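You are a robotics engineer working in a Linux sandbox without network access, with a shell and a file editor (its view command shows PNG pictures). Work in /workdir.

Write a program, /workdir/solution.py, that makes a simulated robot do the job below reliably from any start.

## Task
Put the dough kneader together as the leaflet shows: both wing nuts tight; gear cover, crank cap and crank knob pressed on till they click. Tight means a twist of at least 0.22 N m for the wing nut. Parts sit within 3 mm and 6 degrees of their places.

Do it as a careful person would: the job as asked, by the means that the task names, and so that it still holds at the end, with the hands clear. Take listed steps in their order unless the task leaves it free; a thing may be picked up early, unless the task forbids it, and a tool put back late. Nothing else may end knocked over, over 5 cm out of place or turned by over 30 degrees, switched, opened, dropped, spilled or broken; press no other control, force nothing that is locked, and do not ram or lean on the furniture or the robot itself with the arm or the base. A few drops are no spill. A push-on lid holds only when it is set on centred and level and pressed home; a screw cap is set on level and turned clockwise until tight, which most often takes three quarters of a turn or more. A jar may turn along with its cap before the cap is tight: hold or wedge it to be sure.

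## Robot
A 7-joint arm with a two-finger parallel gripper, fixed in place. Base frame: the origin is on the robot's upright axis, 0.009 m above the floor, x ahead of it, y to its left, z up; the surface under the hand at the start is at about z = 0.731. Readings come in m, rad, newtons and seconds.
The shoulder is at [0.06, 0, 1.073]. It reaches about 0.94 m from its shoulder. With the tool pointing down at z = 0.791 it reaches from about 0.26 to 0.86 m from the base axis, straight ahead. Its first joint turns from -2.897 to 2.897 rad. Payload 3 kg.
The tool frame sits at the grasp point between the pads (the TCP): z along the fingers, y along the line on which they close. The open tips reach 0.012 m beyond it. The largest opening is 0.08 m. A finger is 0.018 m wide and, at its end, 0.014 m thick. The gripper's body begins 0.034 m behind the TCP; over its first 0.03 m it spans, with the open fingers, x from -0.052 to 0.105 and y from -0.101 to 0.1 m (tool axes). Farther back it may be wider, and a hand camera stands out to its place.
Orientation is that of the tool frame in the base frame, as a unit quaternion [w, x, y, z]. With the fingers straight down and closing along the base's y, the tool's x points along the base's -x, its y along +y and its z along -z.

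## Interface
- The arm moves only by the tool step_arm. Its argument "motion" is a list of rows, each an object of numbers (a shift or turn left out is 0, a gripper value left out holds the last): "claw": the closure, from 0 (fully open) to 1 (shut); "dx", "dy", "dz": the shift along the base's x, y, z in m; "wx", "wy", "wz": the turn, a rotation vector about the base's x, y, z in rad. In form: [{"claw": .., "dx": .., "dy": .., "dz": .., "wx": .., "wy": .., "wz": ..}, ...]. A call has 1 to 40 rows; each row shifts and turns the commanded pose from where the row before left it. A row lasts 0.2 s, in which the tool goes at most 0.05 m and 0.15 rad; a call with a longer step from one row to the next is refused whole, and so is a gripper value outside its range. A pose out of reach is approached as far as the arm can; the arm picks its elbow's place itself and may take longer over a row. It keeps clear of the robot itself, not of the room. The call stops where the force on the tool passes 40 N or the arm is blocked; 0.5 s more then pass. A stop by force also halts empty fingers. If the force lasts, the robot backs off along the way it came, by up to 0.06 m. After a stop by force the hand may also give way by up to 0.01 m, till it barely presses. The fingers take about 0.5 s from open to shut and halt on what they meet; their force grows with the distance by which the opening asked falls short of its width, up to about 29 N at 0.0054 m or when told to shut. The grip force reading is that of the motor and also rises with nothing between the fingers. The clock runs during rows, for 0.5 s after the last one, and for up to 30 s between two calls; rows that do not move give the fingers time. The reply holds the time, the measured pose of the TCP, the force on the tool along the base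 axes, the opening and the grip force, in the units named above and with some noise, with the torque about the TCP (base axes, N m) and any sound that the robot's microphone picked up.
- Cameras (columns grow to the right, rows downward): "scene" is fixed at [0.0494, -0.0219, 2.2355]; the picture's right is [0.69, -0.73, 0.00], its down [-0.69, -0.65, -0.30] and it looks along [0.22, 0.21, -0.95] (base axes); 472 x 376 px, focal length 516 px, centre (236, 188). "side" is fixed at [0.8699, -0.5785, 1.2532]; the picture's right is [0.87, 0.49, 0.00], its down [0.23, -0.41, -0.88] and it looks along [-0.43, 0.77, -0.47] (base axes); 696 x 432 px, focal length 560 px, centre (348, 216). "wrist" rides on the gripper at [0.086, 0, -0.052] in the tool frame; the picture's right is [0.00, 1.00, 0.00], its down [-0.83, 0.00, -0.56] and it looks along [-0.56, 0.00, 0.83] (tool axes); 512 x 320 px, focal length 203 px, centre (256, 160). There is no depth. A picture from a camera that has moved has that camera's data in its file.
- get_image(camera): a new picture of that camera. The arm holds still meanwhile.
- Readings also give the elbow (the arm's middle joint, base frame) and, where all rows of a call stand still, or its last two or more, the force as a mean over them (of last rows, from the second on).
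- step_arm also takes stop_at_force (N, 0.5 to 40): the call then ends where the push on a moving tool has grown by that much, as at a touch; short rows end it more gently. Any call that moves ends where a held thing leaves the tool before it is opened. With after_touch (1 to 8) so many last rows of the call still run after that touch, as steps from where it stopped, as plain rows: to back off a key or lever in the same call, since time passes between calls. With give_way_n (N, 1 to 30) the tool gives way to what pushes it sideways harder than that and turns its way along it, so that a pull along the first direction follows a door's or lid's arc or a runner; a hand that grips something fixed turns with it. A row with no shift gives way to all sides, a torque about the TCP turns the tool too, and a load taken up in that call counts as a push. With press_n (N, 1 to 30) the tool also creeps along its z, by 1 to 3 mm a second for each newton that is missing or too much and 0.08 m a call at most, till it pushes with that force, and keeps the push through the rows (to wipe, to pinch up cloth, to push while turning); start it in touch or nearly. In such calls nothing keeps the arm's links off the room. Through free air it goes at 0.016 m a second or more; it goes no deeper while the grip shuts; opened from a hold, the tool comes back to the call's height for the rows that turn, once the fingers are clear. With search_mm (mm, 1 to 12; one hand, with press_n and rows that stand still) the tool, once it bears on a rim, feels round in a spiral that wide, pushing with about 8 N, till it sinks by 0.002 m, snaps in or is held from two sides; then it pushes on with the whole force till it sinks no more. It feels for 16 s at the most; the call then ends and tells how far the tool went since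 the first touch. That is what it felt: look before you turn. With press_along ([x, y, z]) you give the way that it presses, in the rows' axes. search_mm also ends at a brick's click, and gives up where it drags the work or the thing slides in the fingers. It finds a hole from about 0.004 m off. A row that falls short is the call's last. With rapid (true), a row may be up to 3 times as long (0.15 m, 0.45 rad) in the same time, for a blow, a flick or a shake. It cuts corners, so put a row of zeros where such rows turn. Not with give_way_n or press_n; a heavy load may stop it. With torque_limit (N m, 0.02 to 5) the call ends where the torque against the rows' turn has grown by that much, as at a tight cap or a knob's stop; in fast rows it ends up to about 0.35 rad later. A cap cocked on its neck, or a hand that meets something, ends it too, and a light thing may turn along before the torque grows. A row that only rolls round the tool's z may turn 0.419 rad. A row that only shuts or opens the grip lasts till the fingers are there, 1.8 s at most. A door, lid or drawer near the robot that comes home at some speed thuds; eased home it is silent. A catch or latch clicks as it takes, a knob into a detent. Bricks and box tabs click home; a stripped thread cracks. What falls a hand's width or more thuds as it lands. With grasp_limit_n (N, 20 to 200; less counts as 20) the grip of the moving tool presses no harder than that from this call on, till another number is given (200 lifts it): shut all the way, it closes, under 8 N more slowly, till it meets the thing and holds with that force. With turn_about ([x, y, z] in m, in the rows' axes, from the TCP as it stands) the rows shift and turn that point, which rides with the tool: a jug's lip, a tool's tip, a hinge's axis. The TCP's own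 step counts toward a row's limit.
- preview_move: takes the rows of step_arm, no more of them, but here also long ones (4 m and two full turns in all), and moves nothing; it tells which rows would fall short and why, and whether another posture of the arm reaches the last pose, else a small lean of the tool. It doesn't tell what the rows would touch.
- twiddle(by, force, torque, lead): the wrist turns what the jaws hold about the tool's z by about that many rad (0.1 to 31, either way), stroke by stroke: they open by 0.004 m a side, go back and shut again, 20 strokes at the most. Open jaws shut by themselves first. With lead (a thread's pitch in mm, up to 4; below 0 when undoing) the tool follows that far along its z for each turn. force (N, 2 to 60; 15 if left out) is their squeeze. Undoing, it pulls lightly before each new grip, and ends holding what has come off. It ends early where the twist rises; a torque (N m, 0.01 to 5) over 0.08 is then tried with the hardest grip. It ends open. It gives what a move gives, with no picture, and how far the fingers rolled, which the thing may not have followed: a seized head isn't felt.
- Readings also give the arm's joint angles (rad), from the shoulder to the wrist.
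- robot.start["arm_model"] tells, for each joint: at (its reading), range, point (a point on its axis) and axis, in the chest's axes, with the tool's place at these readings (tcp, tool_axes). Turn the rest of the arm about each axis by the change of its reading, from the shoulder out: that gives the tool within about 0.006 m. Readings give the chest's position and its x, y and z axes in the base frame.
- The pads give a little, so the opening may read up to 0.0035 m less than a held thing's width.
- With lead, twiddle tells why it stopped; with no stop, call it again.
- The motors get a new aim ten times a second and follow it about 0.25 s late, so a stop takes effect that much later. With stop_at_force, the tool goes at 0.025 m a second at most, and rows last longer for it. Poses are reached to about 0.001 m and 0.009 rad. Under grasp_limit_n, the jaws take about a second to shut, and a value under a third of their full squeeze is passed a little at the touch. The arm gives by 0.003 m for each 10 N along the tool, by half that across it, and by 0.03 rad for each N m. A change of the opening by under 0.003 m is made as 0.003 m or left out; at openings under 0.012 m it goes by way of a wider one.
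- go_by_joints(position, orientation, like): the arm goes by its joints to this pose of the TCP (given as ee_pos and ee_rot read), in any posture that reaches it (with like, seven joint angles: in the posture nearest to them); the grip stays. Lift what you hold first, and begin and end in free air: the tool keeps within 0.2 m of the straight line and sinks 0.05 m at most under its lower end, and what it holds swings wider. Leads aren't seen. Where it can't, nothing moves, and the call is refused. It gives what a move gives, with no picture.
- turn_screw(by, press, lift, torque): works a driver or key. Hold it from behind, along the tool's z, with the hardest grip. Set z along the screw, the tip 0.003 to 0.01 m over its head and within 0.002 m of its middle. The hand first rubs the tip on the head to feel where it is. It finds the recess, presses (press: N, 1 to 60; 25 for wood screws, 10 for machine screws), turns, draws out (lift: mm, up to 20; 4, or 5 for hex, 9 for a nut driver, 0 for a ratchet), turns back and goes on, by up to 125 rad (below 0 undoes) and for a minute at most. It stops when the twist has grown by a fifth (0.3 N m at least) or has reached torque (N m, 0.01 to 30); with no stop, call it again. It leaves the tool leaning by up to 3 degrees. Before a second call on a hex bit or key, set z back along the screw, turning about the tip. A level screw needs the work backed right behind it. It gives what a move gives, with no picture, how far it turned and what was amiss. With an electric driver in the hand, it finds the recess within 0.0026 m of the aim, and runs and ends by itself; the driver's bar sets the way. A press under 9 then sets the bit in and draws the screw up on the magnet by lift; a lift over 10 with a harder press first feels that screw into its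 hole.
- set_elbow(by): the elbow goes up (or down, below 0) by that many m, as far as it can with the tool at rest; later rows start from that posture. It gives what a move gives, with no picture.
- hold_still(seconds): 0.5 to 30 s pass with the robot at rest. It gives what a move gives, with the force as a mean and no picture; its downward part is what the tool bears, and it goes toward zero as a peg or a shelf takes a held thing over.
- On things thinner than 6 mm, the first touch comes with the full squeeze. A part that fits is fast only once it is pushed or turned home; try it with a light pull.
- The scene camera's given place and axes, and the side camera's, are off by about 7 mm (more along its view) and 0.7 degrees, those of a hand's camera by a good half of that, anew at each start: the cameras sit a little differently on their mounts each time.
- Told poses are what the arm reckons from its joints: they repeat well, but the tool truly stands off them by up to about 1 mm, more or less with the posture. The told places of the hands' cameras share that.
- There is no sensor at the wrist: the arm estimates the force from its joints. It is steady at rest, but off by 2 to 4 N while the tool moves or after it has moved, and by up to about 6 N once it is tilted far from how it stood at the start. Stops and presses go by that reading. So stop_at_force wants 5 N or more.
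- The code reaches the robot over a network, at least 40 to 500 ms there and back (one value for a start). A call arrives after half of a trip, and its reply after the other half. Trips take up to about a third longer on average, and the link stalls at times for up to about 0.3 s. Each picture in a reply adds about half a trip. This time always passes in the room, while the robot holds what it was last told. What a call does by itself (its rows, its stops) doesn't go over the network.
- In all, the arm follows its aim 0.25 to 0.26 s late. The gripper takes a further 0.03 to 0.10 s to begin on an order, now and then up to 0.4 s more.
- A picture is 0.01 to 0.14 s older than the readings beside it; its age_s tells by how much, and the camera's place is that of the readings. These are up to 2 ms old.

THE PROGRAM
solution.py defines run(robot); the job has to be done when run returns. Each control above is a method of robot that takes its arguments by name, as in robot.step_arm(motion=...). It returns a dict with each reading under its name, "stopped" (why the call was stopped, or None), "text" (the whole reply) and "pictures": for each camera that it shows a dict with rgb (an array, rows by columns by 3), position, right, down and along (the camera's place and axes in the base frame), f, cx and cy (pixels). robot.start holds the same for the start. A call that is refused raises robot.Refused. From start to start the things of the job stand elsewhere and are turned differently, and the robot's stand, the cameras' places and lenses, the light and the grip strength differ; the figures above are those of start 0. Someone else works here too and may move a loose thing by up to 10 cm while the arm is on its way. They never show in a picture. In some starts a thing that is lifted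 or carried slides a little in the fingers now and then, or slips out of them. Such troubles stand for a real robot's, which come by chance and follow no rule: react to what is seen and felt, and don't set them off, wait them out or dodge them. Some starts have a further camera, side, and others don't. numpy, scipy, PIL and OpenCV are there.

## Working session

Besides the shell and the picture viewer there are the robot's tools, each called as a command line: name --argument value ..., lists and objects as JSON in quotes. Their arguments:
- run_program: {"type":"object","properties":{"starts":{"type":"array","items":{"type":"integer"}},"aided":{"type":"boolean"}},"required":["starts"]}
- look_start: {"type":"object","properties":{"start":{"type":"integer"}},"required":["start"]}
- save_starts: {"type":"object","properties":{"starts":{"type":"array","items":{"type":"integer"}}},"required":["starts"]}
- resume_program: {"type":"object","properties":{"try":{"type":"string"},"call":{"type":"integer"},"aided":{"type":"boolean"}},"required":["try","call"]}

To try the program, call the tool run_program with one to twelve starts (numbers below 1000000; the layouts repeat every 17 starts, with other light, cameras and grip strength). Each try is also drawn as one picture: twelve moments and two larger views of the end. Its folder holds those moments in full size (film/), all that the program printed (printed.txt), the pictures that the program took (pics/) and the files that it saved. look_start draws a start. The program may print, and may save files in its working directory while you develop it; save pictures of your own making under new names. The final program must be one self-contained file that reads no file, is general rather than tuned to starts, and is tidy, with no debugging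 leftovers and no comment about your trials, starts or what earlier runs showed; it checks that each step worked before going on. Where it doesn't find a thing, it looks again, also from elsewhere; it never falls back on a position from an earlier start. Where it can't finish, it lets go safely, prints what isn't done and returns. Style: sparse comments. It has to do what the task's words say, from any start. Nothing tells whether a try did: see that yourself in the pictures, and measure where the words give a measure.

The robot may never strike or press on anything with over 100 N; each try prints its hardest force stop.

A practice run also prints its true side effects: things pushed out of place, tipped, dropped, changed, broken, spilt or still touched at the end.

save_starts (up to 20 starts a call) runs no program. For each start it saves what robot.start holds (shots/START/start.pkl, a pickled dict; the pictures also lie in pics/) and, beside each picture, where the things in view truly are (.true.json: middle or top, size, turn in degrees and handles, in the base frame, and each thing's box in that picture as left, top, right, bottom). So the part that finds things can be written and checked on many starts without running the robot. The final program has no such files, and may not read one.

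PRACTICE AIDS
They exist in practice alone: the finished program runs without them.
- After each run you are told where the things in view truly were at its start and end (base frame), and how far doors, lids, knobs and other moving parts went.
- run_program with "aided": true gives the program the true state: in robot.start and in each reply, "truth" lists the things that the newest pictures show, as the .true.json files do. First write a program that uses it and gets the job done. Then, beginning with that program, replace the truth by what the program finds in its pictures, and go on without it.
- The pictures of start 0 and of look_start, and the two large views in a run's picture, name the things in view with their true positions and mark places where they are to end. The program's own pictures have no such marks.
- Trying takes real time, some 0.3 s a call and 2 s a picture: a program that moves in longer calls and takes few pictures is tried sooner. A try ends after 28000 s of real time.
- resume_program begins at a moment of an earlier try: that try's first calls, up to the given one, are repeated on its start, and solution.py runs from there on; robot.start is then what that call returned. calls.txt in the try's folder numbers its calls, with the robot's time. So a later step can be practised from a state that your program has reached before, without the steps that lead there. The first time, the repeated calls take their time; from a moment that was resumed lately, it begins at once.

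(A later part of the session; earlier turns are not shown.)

```bash
cd /workdir && cat src/h_handle.py
```

```text
# ---------------------------------------------------------------- taking and leaving things

class Grip:
    """A place to pinch (mm). The pads meet the part at z, with the grasp point further back;
    the tips have to stay above the height ledge."""

    def __init__(self, z, back, width, count=24, phase=0.0, x=0, y=0, slope=0.0, ledge=-99, cost=0):
        self.back, self.width, self.ledge, self.cost = back * MM, width * MM, ledge * MM, cost
        self.frames = [shift(x * MM) @ spin(phase + k * TURN / count) @ pose((0, y * MM, z * MM), (slope, 0, 0))
                       for k in range(count)]


GRIPS = dict(
    bowl=[Grip(81, 4, 4, y=-80, slope=0.17), Grip(81, 4, 4, y=80, slope=-0.17)],
    shaft=[Grip(114, 4, 10, 6, np.pi / 6)], blade=[Grip(43, 6, 22)], sleeve=[Grip(94, 4, 20)],
    bridge=[Grip(4, 4, 58, 2), Grip(4, 8, 58, 2, cost=1)], washer=[Grip(0.8, 6.2, 16)],
    bush=[Grip(12.5, 8.5, 26)],
    nut=[Grip(6, 8, 16, 2)] + [Grip(14, 6, 35.5, 2, np.pi / 2 + skew, cost=1 + 12 * abs(skew)) for skew in (0, -0.33, 0.33)],
    gear=[Grip(14, 7.5, 22, ledge=8), Grip(5, 8, 48, cost=8)],
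    pinion=[Grip(28, 5, 15), Grip(43, 7, 10, 6, np.pi / 6, cost=3), Grip(53, 8, 7, cost=9), Grip(12, 6, 24, cost=8)],
    cover=[Grip(z, 6, 58, 2, x=x, cost=abs(x - 10) / 10 + (22 - z) / 5) for x in (-18, 10, 40) for z in (22, 8)]
    + [Grip(15.7, 3, 31.5, 2, x=10, y=-24 * side, slope=side * np.pi / 2, cost=3) for side in (-1, 1)],
    dripper=[Grip(38, 8.5, 35), Grip(27, 6, 35, cost=4)], rod=[Grip(75, 8, 18)], knob=[Grip(23, 4, 26)],
    crank=[Grip(7, 7.5, 22, 2), Grip(5, 8.5, 14, 2, x=36, cost=2), Grip(4, 5, 8, 2, x=36, slope=np.pi / 2, cost=3)],
    cap=[Grip(5.5, 8.5, 18)])
LEANS = np.radians((-45, -40, -35, -30, -22, -15, -8, 0, 8, 15, 22, 30, 35, 40, 45))
TILTS = Rotation.from_rotvec([(x, y, 0) for x in np.arange(-1, 1.01, 0.1) for y in np.arange(-1, 1.01, 0.05)
                              if np.hypot(x, y) < 1.01]).as_matrix()
MAKESHIFTS = [(-0.4, 0), (-0.2, 0), (0.2, 0), (0.4, 0), (0, -5 * MM), (0, 5 * MM)]
TIPPY = dict(shaft=8, sleeve=8, dripper=35, rod=35, washer=20, bridge=8)
BLOCKED = 100


class Grasp:
    """A hand at a thing, where the thing will then be in the hand, and how far up the pads it will reach."""

    def __init__(self, hand, hold, width, bite, cost):
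        self.hand, self.hold, self.width, self.bite = hand, hold, width, bite
        self.cost = cost + 20 * ramp(bite, 4 * MM, -1 * MM)
        self.opening = min(width + 0.014, 0.08)


def hands_at(grip, T):
    """Hands whose pads lie flat on the grip's faces, with a cost for leaning."""
    for at in (T @ frame for frame in grip.frames):
        upright = T[2, 2] > 0.9
        if abs(at[2, 1]) > 0.6:
            continue
        if not upright:
            at = at @ pose(turn=(0, np.arctan2(at[2, 0], at[2, 2]), 0))
        for lean in LEANS:
            cost = 6 * abs(lean) + bool(lean) if upright else 20 * at[2, 1] ** 2
            yield at @ pose(turn=(0, -lean, 0)), grip.cost + cost


def off_floor(hand, tips, floor):
    """The hand, moved so that its tips clear the floor, and how far it had to go up."""
    lack = max(floor - lowest(hand, tips), 0)
    if abs(hand[2, 0]) > 0.2:
        hand = hand @ shift(np.clip(lack / hand[2, 0], -5 * MM, 5 * MM))
    lack = max(floor - lowest(hand, tips), 0)
    return shift(z=lack) @ hand, lack


def bite_of(cloud, hand, width):
    x, y, z = apply(inv(hand), cloud).T
    return 12 * MM + min(z[(abs(x) < 9 * MM) & (abs(side * y - width / 2) < 2.5 * MM)].max(initial=-1) for side in (-1, 1))


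def leaving_pose(thing, hold):
    """The best pose in which a hand can leave its load on the level z = 0, and how far from good it is."""
    kind, hands = thing.kind, np.r_[TILTS, [hold[:3, :3].T]]
    hand_ups = hands[:, 2]
    ups = hand_ups @ hold[:3, :3]
    bottoms = (ups @ kind.shape.cloud.T).min(1)
    drops = np.zeros(len(hands))
    for boxes, gap in ((finger_boxes(0.04), 1 * MM), (BODY, 12 * MM)):
        low = (boxes * hand_ups[:, None, None]).min(2).sum(2).min(1)
        drops = np.maximum(drops, gap - low + hand_ups @ hold[:3, 3] + bottoms)
    rests = vec(1.2) if kind.name in ("dripper", "rod") else vec(*[norm(tilt_of(rest)) for rest in kind.rests])
    off = abs(np.arccos(ups[:, 2:].clip(-1, 1)) - rests)
    costs = ((off + 1.5 * off ** 2 + 0.8 * (rests - rests[0])).min(1) + (drops / (0.018 + 0.004 * thing.set_downs)) ** 2
             + 0.2 * abs(hand_ups[:, 1]) + 9 * (hand_ups[:, 2] < 0.5))
    k = costs.argmin()
    T = pose(turn=Rotation.from_matrix(hands[k] @ hold[:3, :3]).as_rotvec())
    return pose((*-apply(T, kind.middle)[:2], drops[k] - bottoms[k])) @ T, costs[k]


class Handler(Bench):
    def strain(self, points, T, opening):
        """How awkward it is to bring the hand to T; BLOCKED or more if it can't be done."""
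        if not in_reach(T) or T[2, 2] < 0.5:
            return 10 * BLOCKED
        corners = apply(T, np.vstack([box_corners(*box) for box in BODY]))
        gap = min(room(points, T @ shift(z=z), hand_boxes(opening)) for z in (0, 0.03, 0.07))
        gap = min(gap, (corners[:, 2] - self.ground.floor(corners)).min() - 1 * MM, forearm_room(points, T))
        return (BLOCKED * (ramp(gap, 3 * MM, -1 * MM) ** 3 + ramp(gap, 0, -0.02)) + 3 * ramp(gap, 0.02, 0) ** 2
                + 0.1 * (roll_of(T) - 0.5) ** 2 + 2 * abs(radius(T[:3, 3]) - 0.5))

    def grasps_of(self, thing, makeshifts):
        """A makeshift is a sideways tilt, which the thing follows as the fingers shut, and a step back."""
        kind, T, cloud = thing.kind, thing.T, thing.cloud
        if not kind.period:
            T = T @ spin(np.arctan2(T[2, 1], T[2, 0]))
        bottom = cloud[:, 2].min()
        propped = kind.name in ("washer", "bridge") and 12 * MM < bottom - self.table < 24 * MM
        for grip in GRIPS[kind.name]:
            tips = finger_boxes(grip.width + 0.014)
            under = np.vstack([box_corners(*box) for box in tips[::3]])
            least = max(bottom - propped * 8 * MM, T[2, 3] + grip.ledge if T[2, 2] > 0.9 else 0, self.table)
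            for at, cost in hands_at(grip, T):
                if propped and kind.name == "washer":
                    cost += 20 * abs(at[:3, 1] @ self.base.T[:3, 1])
                for twist, step in makeshifts:
                    tipping = at @ pose(turn=(np.clip(twist, -0.016 / grip.width, 0.016 / grip.width), 0, 0)) @ inv(at)
                    hand = tipping @ at @ shift(step, 0, grip.back)
                    floor = max(least, self.ground.floor(apply(hand, under)).max()) + 1 * MM
                    hand, raised = off_floor(hand, tips, floor)
                    square = inv(tipping) @ hand
                    if (raised < 0.0135 - grip.back and abs((inv(at) @ square)[0, 3]) < 8 * MM and in_reach(hand)
                            and room(cloud, square, hand_boxes(grip.width + 5 * MM)) > 0):
                        bite = bite_of(cloud, hand, grip.width) if raised else 0.01
                        if bite > -1.5 * MM:
                            yield Grasp(hand, inv(square) @ thing.T, grip.width, bite,
                                        cost + (2 * raised + abs(step)) / MM + 40 * abs(twist))

    def choose_grasp(self, thing, goals, points):
        """The best grasp, and whether it can take the thing straight to one of the goals."""
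        others, options = self.obstacles(thing), [((None, False), 3 * BLOCKED)]
        for makeshifts in ([(0, 0)], MAKESHIFTS):
            plans = []
            for grasp in self.grasps_of(thing, makeshifts):
                strain = self.strain(points, grasp.hand, grasp.opening)
                cost = grasp.cost + strain + 8 * sum(alike(grasp.hand, T, 0.01, 0.3) for T in thing.misses)
                if strain < BLOCKED:
                    detour = 5 + TIPPY.get(thing.kind.name, 0) + 20 * leaving_pose(thing, grasp.hold)[1]
                    options.append(((grasp, False), cost + detour))
                    if goals and (thing.kind.name != "nut" or grasp.hold[2, 2] > 0.999 and grasp.width < 0.02):
                        plans.append((grasp, cost + 30 * (1 - grasp.hold[2, 2]) - 3))
            for grasp, cost in sorted(plans, key=second)[:60]:
                if cost < min(options, key=second)[1]:
                    strain = min(self.strain(others, goal @ inv(grasp.hold), grasp.width + 0.008) + toll
                                 for goal, toll in goals)
                    options += [((grasp, True), cost + strain)] * bool(strain < BLOCKED)
            if min(options, key=second)[1] < 30:
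                break
        (g, d), c = min(options, key=second); log('  grasp', thing.kind.name, '%.1f' % c, g and '%s cost %.1f roll %.2f lean %.0f w %.0f' % (show(g.hold), g.cost, roll_of(g.hand), np.degrees(norm(tilt_of(g.hand))), g.width * 1000), d)
        return min(options, key=second)[0]

    def in_place(self, thing, view):
        """False if one picture shows that the thing is not where it should be."""
        kind = thing.kind
        T, edges = fit(kind.shape, thing.T, self.seeing([view], thing), (2, 2, 0.2, 0, 0, 1))
        log('  in place', thing.kind.name, show(inv(thing.T) @ T), '%.2f' % (edges / thing.kind.typical))
        return not edges or edges > 0.55 * kind.typical and alike(T, thing.T, (3.5 if kind.name == "bowl" else 2) * MM, 0.1)

    def take(self, thing, grasp):
        arm = self.arm
        depth = apply(grasp.hold, thing.kind.shape.cloud)[:, 2].max()
        above = reachable(grasp.hand @ shift(z=min(depth, 0.03) + 0.027))
        self.travel(above, grasp.opening)
        if norm(thing.middle - self.doubted) > 2 * MM and not self.in_place(thing, arm.look()):
            self.doubted = thing.middle
            raise Trouble(f"the {thing.kind.name} has moved")
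        arm.settle(grasp.hand, tolerance=0.5 * MM)
        thing.misses.append(grasp.hand)
        if not alike(arm.hand, grasp.hand, 3 * MM, 0.05):
            log('  blocked', show(inv(grasp.hand) @ arm.hand), extra(arm))
            tips = np.outer((1, -1), (0, grasp.opening / 2 + 7 * MM, 0)) - 12 * MM * UP
            self.felt = np.r_[self.felt, apply(arm.hand, tips)]
            arm.line(above)
            raise Trouble("something is in the way of the fingers")
        if grasp.bite < 2 * MM:
            arm.press(5)
        elif arm.stopped:
            arm.line(shift(z=0.5 * MM) @ arm.hand)
        arm.jaws(0)
        log('  closed', '%.1f' % (grasp.bite * 1000), arm.width, arm.force, show(inv(grasp.hand) @ arm.hand))
        if arm.width < max(grasp.width - 6 * MM, 1 * MM) or arm.width > grasp.width + 3 * MM:
            arm.jaws(grasp.opening)
            arm.line(above)
            raise Trouble("the fingers missed the part")
        self.held, self.felt, arm.loaded = thing, self.felt[:0], True
        thing.fallen, thing.misses, thing.not_at = False, [], []
        self.hold = self.pinch = pose((inv(arm.hand) @ grasp.hand)[:3, 3] * (1, 0, 1)) @ grasp.hold
        arm.follow([reachable(shift(z=z * MM) @ arm.aim) for z in (2, 5, 9, 14, 20, 29, 41, 55, 55)])
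        self.track()

    def track(self):
        """Sees how the load sits in the hand now."""
        kind, (view,) = self.held.kind, self.seeing([self.arm.look()], self.held)
        slack = (0.3, 0.5, 4, 0.7, 2, 6 if kind.period or kind.name == "bowl" else 0)
        fine, coarse = (1.5, 1, 0.7, 0.7), (3, 2, 1, 0.7)
        starts = [(self.pinch, fine, 0.03), (self.pinch, np.geomspace(10, 0.7, 8), 0.02), (self.hold, fine, 0.01)]
        starts += [(shift(z=z * MM) @ self.hold, coarse, 0) for z in (-7, -3, 3)]
        tries = [(*fit(kind.shape, view.hand @ hold, [view], slack, sigmas, view.hand), bonus)
                 for hold, sigmas, bonus in starts]
        T, edges, _ = max(tries, key=lambda found: found[1] + found[2])
        log('   track', show(inv(view.hand) @ T @ inv(self.pinch)), np.array([t[1] for t in tries]), self.arm.width)
        if edges > 0.45 * kind.typical:
            self.hold = inv(view.hand) @ T
        return view

    def let_go(self):
        arm, thing = self.arm, self.held
        depth = apply(self.hold, thing.kind.shape.cloud)[:, 2].max()
        thing.T, self.held, arm.loaded = arm.hand @ self.hold, None, False
        arm.follow([arm.hand] * 3, min(arm.width + 0.01, 0.08))
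        arm.withdraw(min(depth, 0.03) + 0.03)

    def grounded(self, thing):
        """The thing's pose, lowered onto the table."""
        return shift(z=self.ground.floor(thing.middle) - thing.cloud[:, 2].min()) @ thing.T

    def free_spot(self, points):
        """A pose for the load on a bare part of the table, between the other things."""
        kind, ground = self.held.kind, self.ground
        rest = leaving_pose(self.held, self.hold)[0]
        span = norm(apply(rest, kind.shape.cloud)[:, :2]).max() + 0.03 * ramp(rest[2, 2], 1, 0.9)
        mess = maximum_filter(cv2.GaussianBlur(ground.mess, (0, 0), 1), int(2 * (0.7 * span + 0.025) / ground.CELL))
        spots, mess = ground.grid[::4, ::4].reshape(-1, 3), mess[::4, ::4].ravel()
        spots = np.c_[spots[:, :2], ground.floor(spots)]
        gaps = np.array([norm(points[::3, :2] - spot[:2]).min() for spot in spots]) - span
        costs = (10 * mess + 20 * ramp(gaps, 0.08, 0.01) ** 2 + 2 * norm(spots - self.arm.hand[:3, 3])
                 + 100 * ramp(abs(norm(spots[:, :2] - SHOULDER[:2]) - 0.55), 0.22, 0.4))
        grip = GRIPS[kind.name][0]
        options = [(T, costs[k] + self.strain(points, T @ inv(self.hold), self.arm.width + 0.01)
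                    + min(self.strain(points, standing(spots[k], yaw_of(T)) @ frame @ shift(z=grip.back), 0.08)
                          for frame in grip.frames[::len(grip.frames) // 2]))
                   for k in np.argsort(costs)[:240:4]
                   for T in (standing(spots[k], yaw) @ rest for yaw in np.arange(12) * TURN / 12)]
        log('  spot', show(inv(self.base.T) @ min(options, key=second)[0]), min(options, key=second)[1])
        return min(options, key=second)[0]

    def put_down(self, points):
        thing, hand = self.held, self.free_spot(points) @ inv(self.hold)
        self.travel(reachable(shift(z=0.03) @ hand))
        self.arm.line(shift(z=-1 * MM) @ hand, 2 * MM, stop_at_force=7)
        self.let_go()
        thing.T, thing.fallen = self.grounded(thing), thing.T[2, 2] < 0.99
        thing.set_downs += 1

    def drag(self, thing):
        """Draws a thing that can't be taken towards open ground, with the shut fingers on its top."""
        self.felt = self.felt[:0]
        arm, points, cloud = self.arm, self.obstacles(thing), thing.cloud
        top = cloud[cloud[:, 2] > cloud[:, 2].max() - 4 * MM]
        tree, ways = cKDTree(points[points[:, 2] < thing.top[2] + 0.03, :2]), []
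        for way in at_height(polygon(0.045, 16), 0):
            gaps = [tree.query((cloud + part * way)[:, :2])[0].min() for part in (0.3, 0.6, 1)]
            uphill = self.ground.floor(cloud + way).max() > max(self.ground.floor(cloud).max(), cloud[:, 2].min() + 4 * MM)
            ways.append((way, 10 * (ramp(np.array(gaps), 0.08, 0) ** 3).sum() + 15 * uphill
                         + 1000 * (radius(thing.middle + way) - 0.55) ** 2))
        hands = [leaning(top.mean(0) * 0.4 + spot * 0.6, bearing(spot) + roll, lean) @ shift(z=12 * MM)
                 for spot in (top.mean(0), min(top, key=radius)) for roll in np.arange(-3, 7) * np.pi / 6
                 for lean in (-0.6, -0.3, 0, 0.3, 0.5)]
        hand, way, cost = min(((hand, way, cost + 10 * norm(tilt_of(hand)) + self.strain(points, pose(way) @ hand, 0))
                               for hand in hands if self.strain(points, hand, 0) < BLOCKED
                               for way, cost in sorted(ways, key=second)[:4]), key=lambda plan: plan[2], default=[None] * 3)
        if hand is None:
            raise Trouble(f"the {thing.kind.name} can't be reached")
        log('  drag', show(inv(thing.T) @ hand), way @ self.base.T[:3, :3] * 1000, cost)
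        self.travel(reachable(shift(z=0.025) @ hand), 0)
        arm.line(shift(z=-0.01) @ hand, 2 * MM, stop_at_force=7)
        arm.line(pose(way) @ arm.aim, 2 * MM, press_n=7, press_along=[0, 0, -1])
        arm.line(reachable(shift(z=0.04) @ arm.aim))
        thing.T, thing.fallen = pose(way) @ thing.T, True

    def fetch(self, thing, goals):
        """Takes the thing so that it can go to one of the goals, setting it down on the way if need be."""
        for _ in range(5):
            self.locate(thing)
            grasp, direct = self.choose_grasp(thing, goals, self.obstacles(thing))
            if grasp is None:
                self.drag(thing)
                continue
            self.take(thing, grasp)
            if direct:
                return
            self.put_down(self.obstacles())
        raise Trouble(f"the {thing.kind.name} can't be taken as it lies")
```

```bash
cd /workdir && cat src/i_job.py
```

```text
# ---------------------------------------------------------------- the job

class Seat:
    """Where a part goes on the base (mm). It meets its mate at the height entry above that, is pushed
    from the height snug on and let go at the height loose. rub: the circle and turn that work it in."""

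    def __init__(self, name, x, z, entry, mate, snug=1.5, loose=0.0, push=8, rub=(1.2, 0.25), clicks=False):
        self.name, self.mate, self.push, self.rub, self.clicks = name, mate, push, rub, clicks
        self.place, self.entry, self.snug, self.loose = vec(x, 0, z) * MM, entry * MM, snug * MM, loose * MM
        self.toll = 0

    def ways(self):
        """Where the hand can't follow it down, a part is let go just inside its entry."""
        short = copy.copy(self)
        short.loose = max(self.loose, self.entry / 2, self.entry - 0.025)
        short.snug, short.push, short.clicks, short.toll = short.loose + 2 * MM, 0, False, 10
        return [self] if self.loose or self.name in ("bowl", "bridge") else [self, short]


STEPS = [
    Seat("bowl", 0, DECK, 5, "base", snug=2, rub=(2.5, 0)),
    Seat("shaft", 0, 30, 20, "bowl"),
    Seat("blade", 0, 34, 105.5, "shaft", snug=48, loose=46, push=0, rub=(1, 0.2)),
    *[Seat("sleeve", x, DECK, POST_TOP - DECK, "base") for x in (-POST_X, POST_X)],
    Seat("bridge", 0, 125, POST_TOP - 125, "base", push=12, rub=(1.2, 0.008)),
    *[Seat("washer", x, BRIDGE_TOP, 9.6, "base", snug=8.2, loose=5.5, push=0) for x in (-POST_X, POST_X)],
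    *[Seat("nut", x, 134.6, 8, "base", snug=9, loose=7.5, push=5) for x in (-POST_X, POST_X)],
    Seat("bush", 0, 125, 35, "shaft", snug=6.5, push=30),
    Seat("gear", 0, 141, 19, "shaft", rub=(0.8, 0.2)),
    Seat("pinion", PIN_X, BRIDGE_TOP, 21.5, "gear", rub=(0.6, 0.3)),
    Seat("cover", 0, BRIDGE_TOP, 19, "pinion", snug=4, push=30, rub=(1, 0.03), clicks=True),
    Seat("dripper", DRIPPER_X, 117.5, 15.5, "bridge", snug=2.5),
    Seat("rod", ROD_X, 68.3, 64.7, "bridge"),
    Seat("crank", PIN_X, 170, 20, "pinion", snug=2.5, rub=(0.8, 0.15)),
    # These two share a step. The knob goes first, as pressing it would lever the cap off.
    Seat("knob", PIN_X + CRANK_ARM, 178, 20, "crank", snug=6, push=30, clicks=True),
    Seat("cap", PIN_X, 183.5, 7, "crank", snug=3.8, push=30, clicks=True),
]


def spiral(k):
    return 0.45 * MM * np.sqrt(k) * heading(2.4 * k)


class Job(Handler):
    reviewed = None

    def nominal(self, seat):
        return self.base.T @ pose(seat.place)

    def goals(self, seat):
        """The poses in which the part sits right, and how far its mate's top stands off them."""
        bridge, mate = self.part("bridge"), self.part(seat.mate)
        T = self.nominal(seat)
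        if bridge and mate is not self.base:
            T = at_level(standing(apply(bridge.T, seat.place * (1, 0, 0)), yaw_of(bridge.T)), T[2, 3])
        offset, period = np.zeros(3), KINDS[seat.name].period or TURN / 24
        if mate is not None:
            turned = yaw_of(inv(T) @ mate.T)
            if seat.mate == "shaft":
                offset = (apply(mate.T, 0.13 * UP) - T[:3, 3]) * (1, 1, 0)
            elif seat.name == "knob":
                T = mate.T @ shift(CRANK_ARM * MM, 0, 8 * MM)
            elif seat.name in ("shaft", "crank", "cap"):
                T[:2, 3] = apply(mate.T, UP * dict(bowl=25, pinion=50, crank=17)[seat.mate] * MM)[:2]
            if seat.name in ("blade", "gear", "crank"):
                T = T @ spin(wrap(turned, TURN / 6))
            elif seat.name == "pinion":
                T = T @ spin(-2.2 * wrap(turned, mate.kind.period))
        period = np.pi if seat.name in HEXES else period
        return [T @ spin(angle) for angle in np.arange(0, TURN - 0.01, period)], offset

    def review(self, seat, *things):
        """Looks closely at a seat and corrects the poses of the base, the bridge and these things."""
        top = apply(self.nominal(seat), UP * SHAPES[seat.name].bounds[1, 2])
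        views = self.circle(top)
        T, edges = fit(self.base.kind.shape, self.base.T, self.seeing(views, self.base), (3, 3, 1, 0, 0, 2),
                       (4, 2.5, 1.5, 1, 0.7))
        log('  review base', show(inv(self.base.T) @ T), '%.2f' % edges)
        if edges > 0.45:
            self.move(self.base, T)
        else:
            self.locate(self.base)
            views = self.circle(apply(self.nominal(seat), UP * SHAPES[seat.name].bounds[1, 2]))
        bridge = self.part("bridge")
        if bridge:
            bridge.T, _ = fit(bridge.kind.shape, bridge.T, self.seeing(views, bridge), (1, 1, 0, 0, 0, 0.5))
            log('  review bridge', show(inv(self.base.T) @ bridge.T))
        for thing in dict.fromkeys(things):
            if thing not in (None, self.base) and (thing is not bridge or seat.name == "bridge"):
                kind = thing.kind
                self.seeing(views, thing)
                T, thing.merit = refine(kind, thing.T, views, 3)
                if thing.merit > 0.6 or kind.name == seat.name:
                    T = levelled(kind, T, views)
                    thing.T = keyed(kind, T, views) if kind.name == "pinion" else T
                log('  review', kind.name, show(inv(self.base.T) @ thing.T), '%.2f' % thing.merit)
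        self.reviewed = seat

    def handy(self, thing, points):
        goals = [(standing(self.base.T[:3, 3] + 0.2 * UP, yaw), 0) for yaw in (0, 2, 4)]
        grasp, direct = self.choose_grasp(thing, goals, points)
        return direct and grasp.hold[2, 2] > 0.98

    def gather(self):
        """Moves the parts that lie out of easy reach, or not upright, while there is room for it."""
        to_come = np.vstack([apply(self.nominal(seat), SHAPES[seat.name].cloud) for seat in STEPS[:6]])
        for thing in self.things:
            points = thinned(np.r_[self.obstacles(thing), to_come])
            for _ in range(6):
                if thing.kind.name in ("base", "bowl", *TIPPY) or thing.merit < LIKELY or self.handy(thing, points):
                    break
                try:
                    self.locate(thing)
                    grasp, _ = self.choose_grasp(thing, [], self.obstacles(thing))
                    if self.handy(thing, points):
                        break
                    if grasp:
                        self.take(thing, grasp)
                        self.put_down(points)
                    else:
                        self.drag(thing)
                except Trouble as trouble:
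                    self.recover(trouble)

    def height(self, goal):
        return (self.arm.hand @ self.hold)[2, 3] - goal[2, 3]

    def rub(self, circle, turn, rows=24):
        """Works the part about its place under a light push."""
        centre = self.arm.aim @ self.hold
        path = [pose(heading(0.9 * k) * circle * size) @ centre @ spin(turn * size * np.sin(0.4 * k)) @ inv(self.hold)
                for k, size in enumerate(np.sqrt(abs(np.sin(np.arange(rows + 1) * np.pi / rows))))]
        self.arm.follow(path + path[-1:] * 2, press_n=5, press_along=[0, 0, -1])

    def hover(self, seat):
        """Brings the load over its seat; gives the way of seating it and the pose to aim for."""
        arm = self.arm
        for doubtful in (True, False):
            points = self.obstacles()
            ways = [((way, goal), way.toll - 2 * (seat.name == "nut") * roll_of(goal @ inv(self.hold))
                     + self.strain(points, shift(z=way.loose) @ goal @ inv(self.hold), arm.width + 0.01))
                    for way in seat.ways() for goal in self.goals(seat)[0]]
            way, goal = min(ways, key=second)[0]
            self.travel(shift(z=seat.entry + 0.025) @ goal @ inv(self.hold))
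            if self.in_place(self.part("bridge") or self.base, self.track()) or not doubtful:
                return way, goal
            self.review(seat, self.part(seat.mate))

    def insert(self, seat, goal):
        """Lowers the part onto its seat, feeling round where it catches."""
        arm, offset = self.arm, self.goals(seat)[1]

        def aimed(height, miss=np.zeros(3)):
            lead = offset * ramp(height, seat.entry - 0.022, seat.entry - 0.006)
            return pose(miss + lead) @ goal @ shift(z=height) @ inv(self.hold)

        tips = np.outer((1, -1), (POST_X * MM * (seat.name == "bridge"), 0, 0))
        arm.settle(aimed(seat.entry + 3 * MM), apply(self.hold, tips))
        self.track()
        arm.settle(aimed(seat.entry + 3 * MM), apply(self.hold, tips))
        log('  settled', show(inv(goal) @ arm.hand @ self.hold), offset * 1000)
        centre, misses, deepest = np.zeros(3), 0, seat.entry
        for attempt in range(9):
            heights = [self.height(goal)]
            while heights[-1] > seat.loose - 2 * MM:
                heights.append(heights[-1] - (5 if seat.loose + 0.01 < heights[-1] < seat.entry - 0.018 else 2) * MM)
            miss = centre + spiral(misses)
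            arm.follow([aimed(max(z, seat.loose - 2 * MM), miss) for z in heights + heights[-1:]], stop_at_force=7)
            log('  lower', attempt, show(inv(goal) @ arm.hand @ self.hold), arm.force, extra(arm)[:40])
            if self.height(goal) > seat.snug and misses % 2 == 0:
                self.rub(seat.rub[0] * MM * (1 + misses / 12), seat.rub[1])
                log('  rub', show(inv(goal) @ arm.hand @ self.hold), arm.force, extra(arm))
            elif seat.push > 20 and 0 < self.height(goal) - seat.snug < 2.5 * MM:
                arm.press(18)
                log('  firm', show(inv(goal) @ arm.hand @ self.hold), arm.force, extra(arm))
            if self.height(goal) < seat.snug or misses % 2 == 1:
                self.track()
            if self.height(goal) < seat.snug or arm.clicked:
                return
            misses += 1
            if self.height(goal) < deepest - 3 * MM:
                centre, misses, deepest = miss, 0, self.height(goal)
            lifted = self.height(goal) + 2 * MM
            arm.follow([aimed(lifted, miss)] * 2 + [aimed(lifted, centre + spiral(misses))] * 2)
        arm.line(aimed(seat.entry + 0.02), 5 * MM)
        raise Trouble(f"the {seat.name} does not go in")

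    def push_home(self, seat, goal):
        arm = self.arm
        if seat.name == "bridge":
            self.rub(seat.rub[0] * MM, seat.rub[1])
        elif seat.name in ("gear", "crank"):
            askew = wrap(yaw_of(inv(self.base.T) @ arm.hand @ self.hold), np.pi)
            arm.line(arm.aim @ self.hold @ spin(-askew) @ inv(self.hold), torque_limit=0.5)
        for force in (12, 18, 24, 30) if seat.push > 20 else [seat.push]:
            if force and not arm.clicked and (seat.clicks or force < 13 or self.height(goal) > 0.5 * MM):
                arm.press(force)
                log('  press', force, show(inv(goal) @ arm.hand @ self.hold), arm.force, extra(arm))

    def thumb(self, thing, opening=0.0):
        """Presses on the top of a part with the fingertips; True if it clicks."""
        arm, points = self.arm, self.obstacles(thing)
        place = vec(*thing.T[:2, 3], thing.top[2] + 17 * MM) + thing.T[:3, 2] * (1, 1, 0) * thing.kind.shape.bounds[1, 2]
        hand = min((standing(place, yaw_of(self.base.T) + k * TURN / 4) for k in range(4)),
                   key=lambda T: self.strain(points, T, opening))
        self.travel(shift(z=0.025) @ hand, opening)
        arm.clicked = False
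        arm.settle(hand)
        arm.rise(-0.01, 2 * MM, stop_at_force=7)
        for force in (20, 30, 30):
            if not arm.clicked:
                arm.press(force, 10)
                log('  thumb', force, show(inv(hand) @ arm.hand), arm.force, extra(arm))
        arm.withdraw(0.04)
        return arm.clicked

    def reseat(self):
        """After a pop, presses the clipped parts till one of them clicks."""
        for _ in range(3):
            if self.arm.popped:
                self.arm.popped = False
                any(self.thumb(thing) for thing in map(self.part, ("cap", "cover", "knob")) if thing)

    def watch_nut(self, nut, seat):
        """The height of the nut above its seat."""
        bridge, view = self.part("bridge"), self.arm.look()
        T, _ = fit(bridge.kind.shape, bridge.T, self.seeing([view], bridge), (1, 1, 0, 0, 0, 0.5))
        self.move(self.base, T @ inv(bridge.T) @ self.base.T)
        self.seeing([view], nut)
        nut.T, edges = max((fit(nut.kind.shape, shift(z=z * MM) @ nut.T @ spin(angle), [view], (0.2, 0.2, 2, 0, 0, 20))
                            for z in (0, -1) for angle in np.arange(10) * np.pi / 10), key=second)
        log('   nut', show(inv(self.nominal(seat)) @ nut.T), '%.2f' % edges)
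        if edges < 0.3:
            raise Trouble("the nut came off its post")
        return nut.T[2, 3] - self.nominal(seat)[2, 3]

    def roll(self, angle, step, **options):
        count = int(np.ceil(abs(angle) / step))
        path = [self.arm.aim @ spin(angle * min(k / count, 1)) for k in range(1, count + 2)]
        return self.arm.follow(path, **options)

    def tighten(self, seat):
        """Starts the held nut, spins it down by its wings and twists it tight."""
        arm, nut = self.arm, self.held
        self.roll(STROKE[1] + 0.1 - roll_of(arm.aim), 0.14, press_n=5)
        nut.T, nut.fitted = at_level(self.nominal(seat), (arm.hand @ self.hold)[2, 3]), True
        self.held, arm.loaded = None, False
        for stroke in range(30):
            arm.follow([arm.hand] * 2, 0.05)
            self.roll(2.2 - roll_of(arm.aim), 0.4, rapid=True)
            gap = self.watch_nut(nut, seat)
            roll = STROKE[0] - (STROKE[0] - roll_of(nut.T) + 0.2) % np.pi
            hand = standing(nut.T[:3, 3] + 15 * MM * UP, bearing(nut.T[:3, 3]) + roll)
            arm.follow(swing(arm.aim, hand, 0.005, 0.4) + [hand] * 2, rapid=True)
            arm.trust(0.6)
            angle = max(STROKE[1] - roll, -np.pi - 0.4)
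            if gap > 1.2 * MM:
                arm.follow([hand] * 2, 0.019)
                self.roll(angle, 0.4, rapid=True, torque_limit=0.45)
            else:
                arm.follow([hand] * 4, 0)
                if not self.roll(angle, 0.1, torque_limit=0.4):
                    self.roll(-0.12, 0.04)
                twist = arm.torque[2]
                log('   twist', arm.torque, arm.force, extra(arm))
                arm.jaws(0.05)
                log('   open', arm.torque)
                if twist - arm.torque[2] > 0.33:
                    nut.T = standing(nut.T[:3, 3], yaw_of(arm.hand) + 0.45)
                    return arm.rise(0.03)
        arm.rise(0.03)
        raise Lost("the nut does not get tight")

    def recover(self, trouble):
        """Notes where a load was lost."""
        log('TROUBLE', trouble, extra(self.arm))
        if isinstance(trouble, Lost):
            raise trouble
        thing = self.held
        if thing and not self.arm.loaded:
            thing.T, self.held = self.arm.hand @ self.hold, None
            thing.T, thing.merit, thing.fallen = self.grounded(thing), 0, True
            thing.leads = [(self.nominal(seat), 1) for seat in STEPS if seat.name == thing.kind.name
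                           and norm((self.nominal(seat) - thing.T)[:2, 3]) < 0.015]
            self.arm.line(reachable(shift(z=0.04) @ self.arm.aim))
        self.reviewed = None

    def attempt(self, seat, thing, following):
        if self.reviewed is None or abs(self.reviewed.place[0] - seat.place[0]) > 0.05:
            self.review(seat, self.part(seat.mate))
        if not self.held:
            self.fetch(thing, [(shift(z=way.loose) @ goal, way.toll) for way in seat.ways() for goal in self.goals(seat)[0]])
        way, goal = self.hover(seat)
        self.arm.clicked = False
        self.insert(way, goal)
        self.push_home(way, goal)
        if seat.name == "nut":
            self.tighten(seat)
        else:
            self.let_go()
            thing.leads, thing.T, thing.fitted = [(thing.T, 1)], goal, True
        if seat.clicks and not self.arm.clicked:
            self.thumb(thing)
        self.review(seat, thing, following and self.part(following.mate))
        if seat.name == "bush" and (thing.T - goal)[2, 3] > 1.2 * MM:
            self.thumb(thing, 0.016)
            self.review(seat, thing, self.part(seat.mate))
        seen = self.sits_right(seat, thing)
        if not (self.arm.clicked if seat.clicks else seen or seat.name == "nut"):
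            raise Trouble(f"the {seat.name} does not sit right")

    def sits_right(self, seat, thing):
        """The crank is judged at its hub, since its arm sags within the play of the pinion."""
        spot, size = (np.zeros(3), 0.022) if seat.name == "crank" else (thing.kind.middle, thing.kind.size)
        miss = apply(thing.T, spot) - apply(self.goals(seat)[0][0], spot)
        log('  PLACED', seat.name, miss * 1000, np.degrees(norm(tilt_of(thing.T))), thing.merit)
        return thing.merit > 0.5 and norm(miss) < 3 * MM and norm(tilt_of(thing.T)) * size < 3 * MM

    def mount(self, seat, following=None):
        thing = self.part(seat.name, fitted=False)
        for _ in range(6):
            try:
                return self.attempt(seat, thing, following)
            except Trouble as trouble:
                thing.fallen, thing.fitted = thing.fallen or thing.fitted, False
                self.recover(trouble)
        raise Lost(f"the {seat.name} could not be fitted")

    def retire(self):
        """Sets down what is still held and takes the hand clear."""
        if self.held and self.arm.loaded:
            self.put_down(self.obstacles())
        self.arm.line(reachable(shift(z=0.06) @ self.arm.aim))


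def run(robot):
    job, to_do = Job(robot), list(STEPS)
    try:
        job.survey()
        log(save_state(job, 'survey'))
        job.gather()
        while to_do:
            log('STEP', len(STEPS) - len(to_do), to_do[0].name, save_state(job, len(STEPS) - len(to_do) - 1))
            job.mount(*to_do[:2])
            job.reseat()
            to_do.pop(0)
    except (Trouble, robot.Refused) as trouble:
        print(f"Stopped: {trouble}.")
        log('FAILED\n', trouble)
    with contextlib.suppress(Trouble, robot.Refused):
        job.retire()
    print("Not fitted: " + ", ".join(seat.name for seat in to_do) if to_do else "The kneader is put together.")
    log('' if to_do else 'ALL DONE')
```

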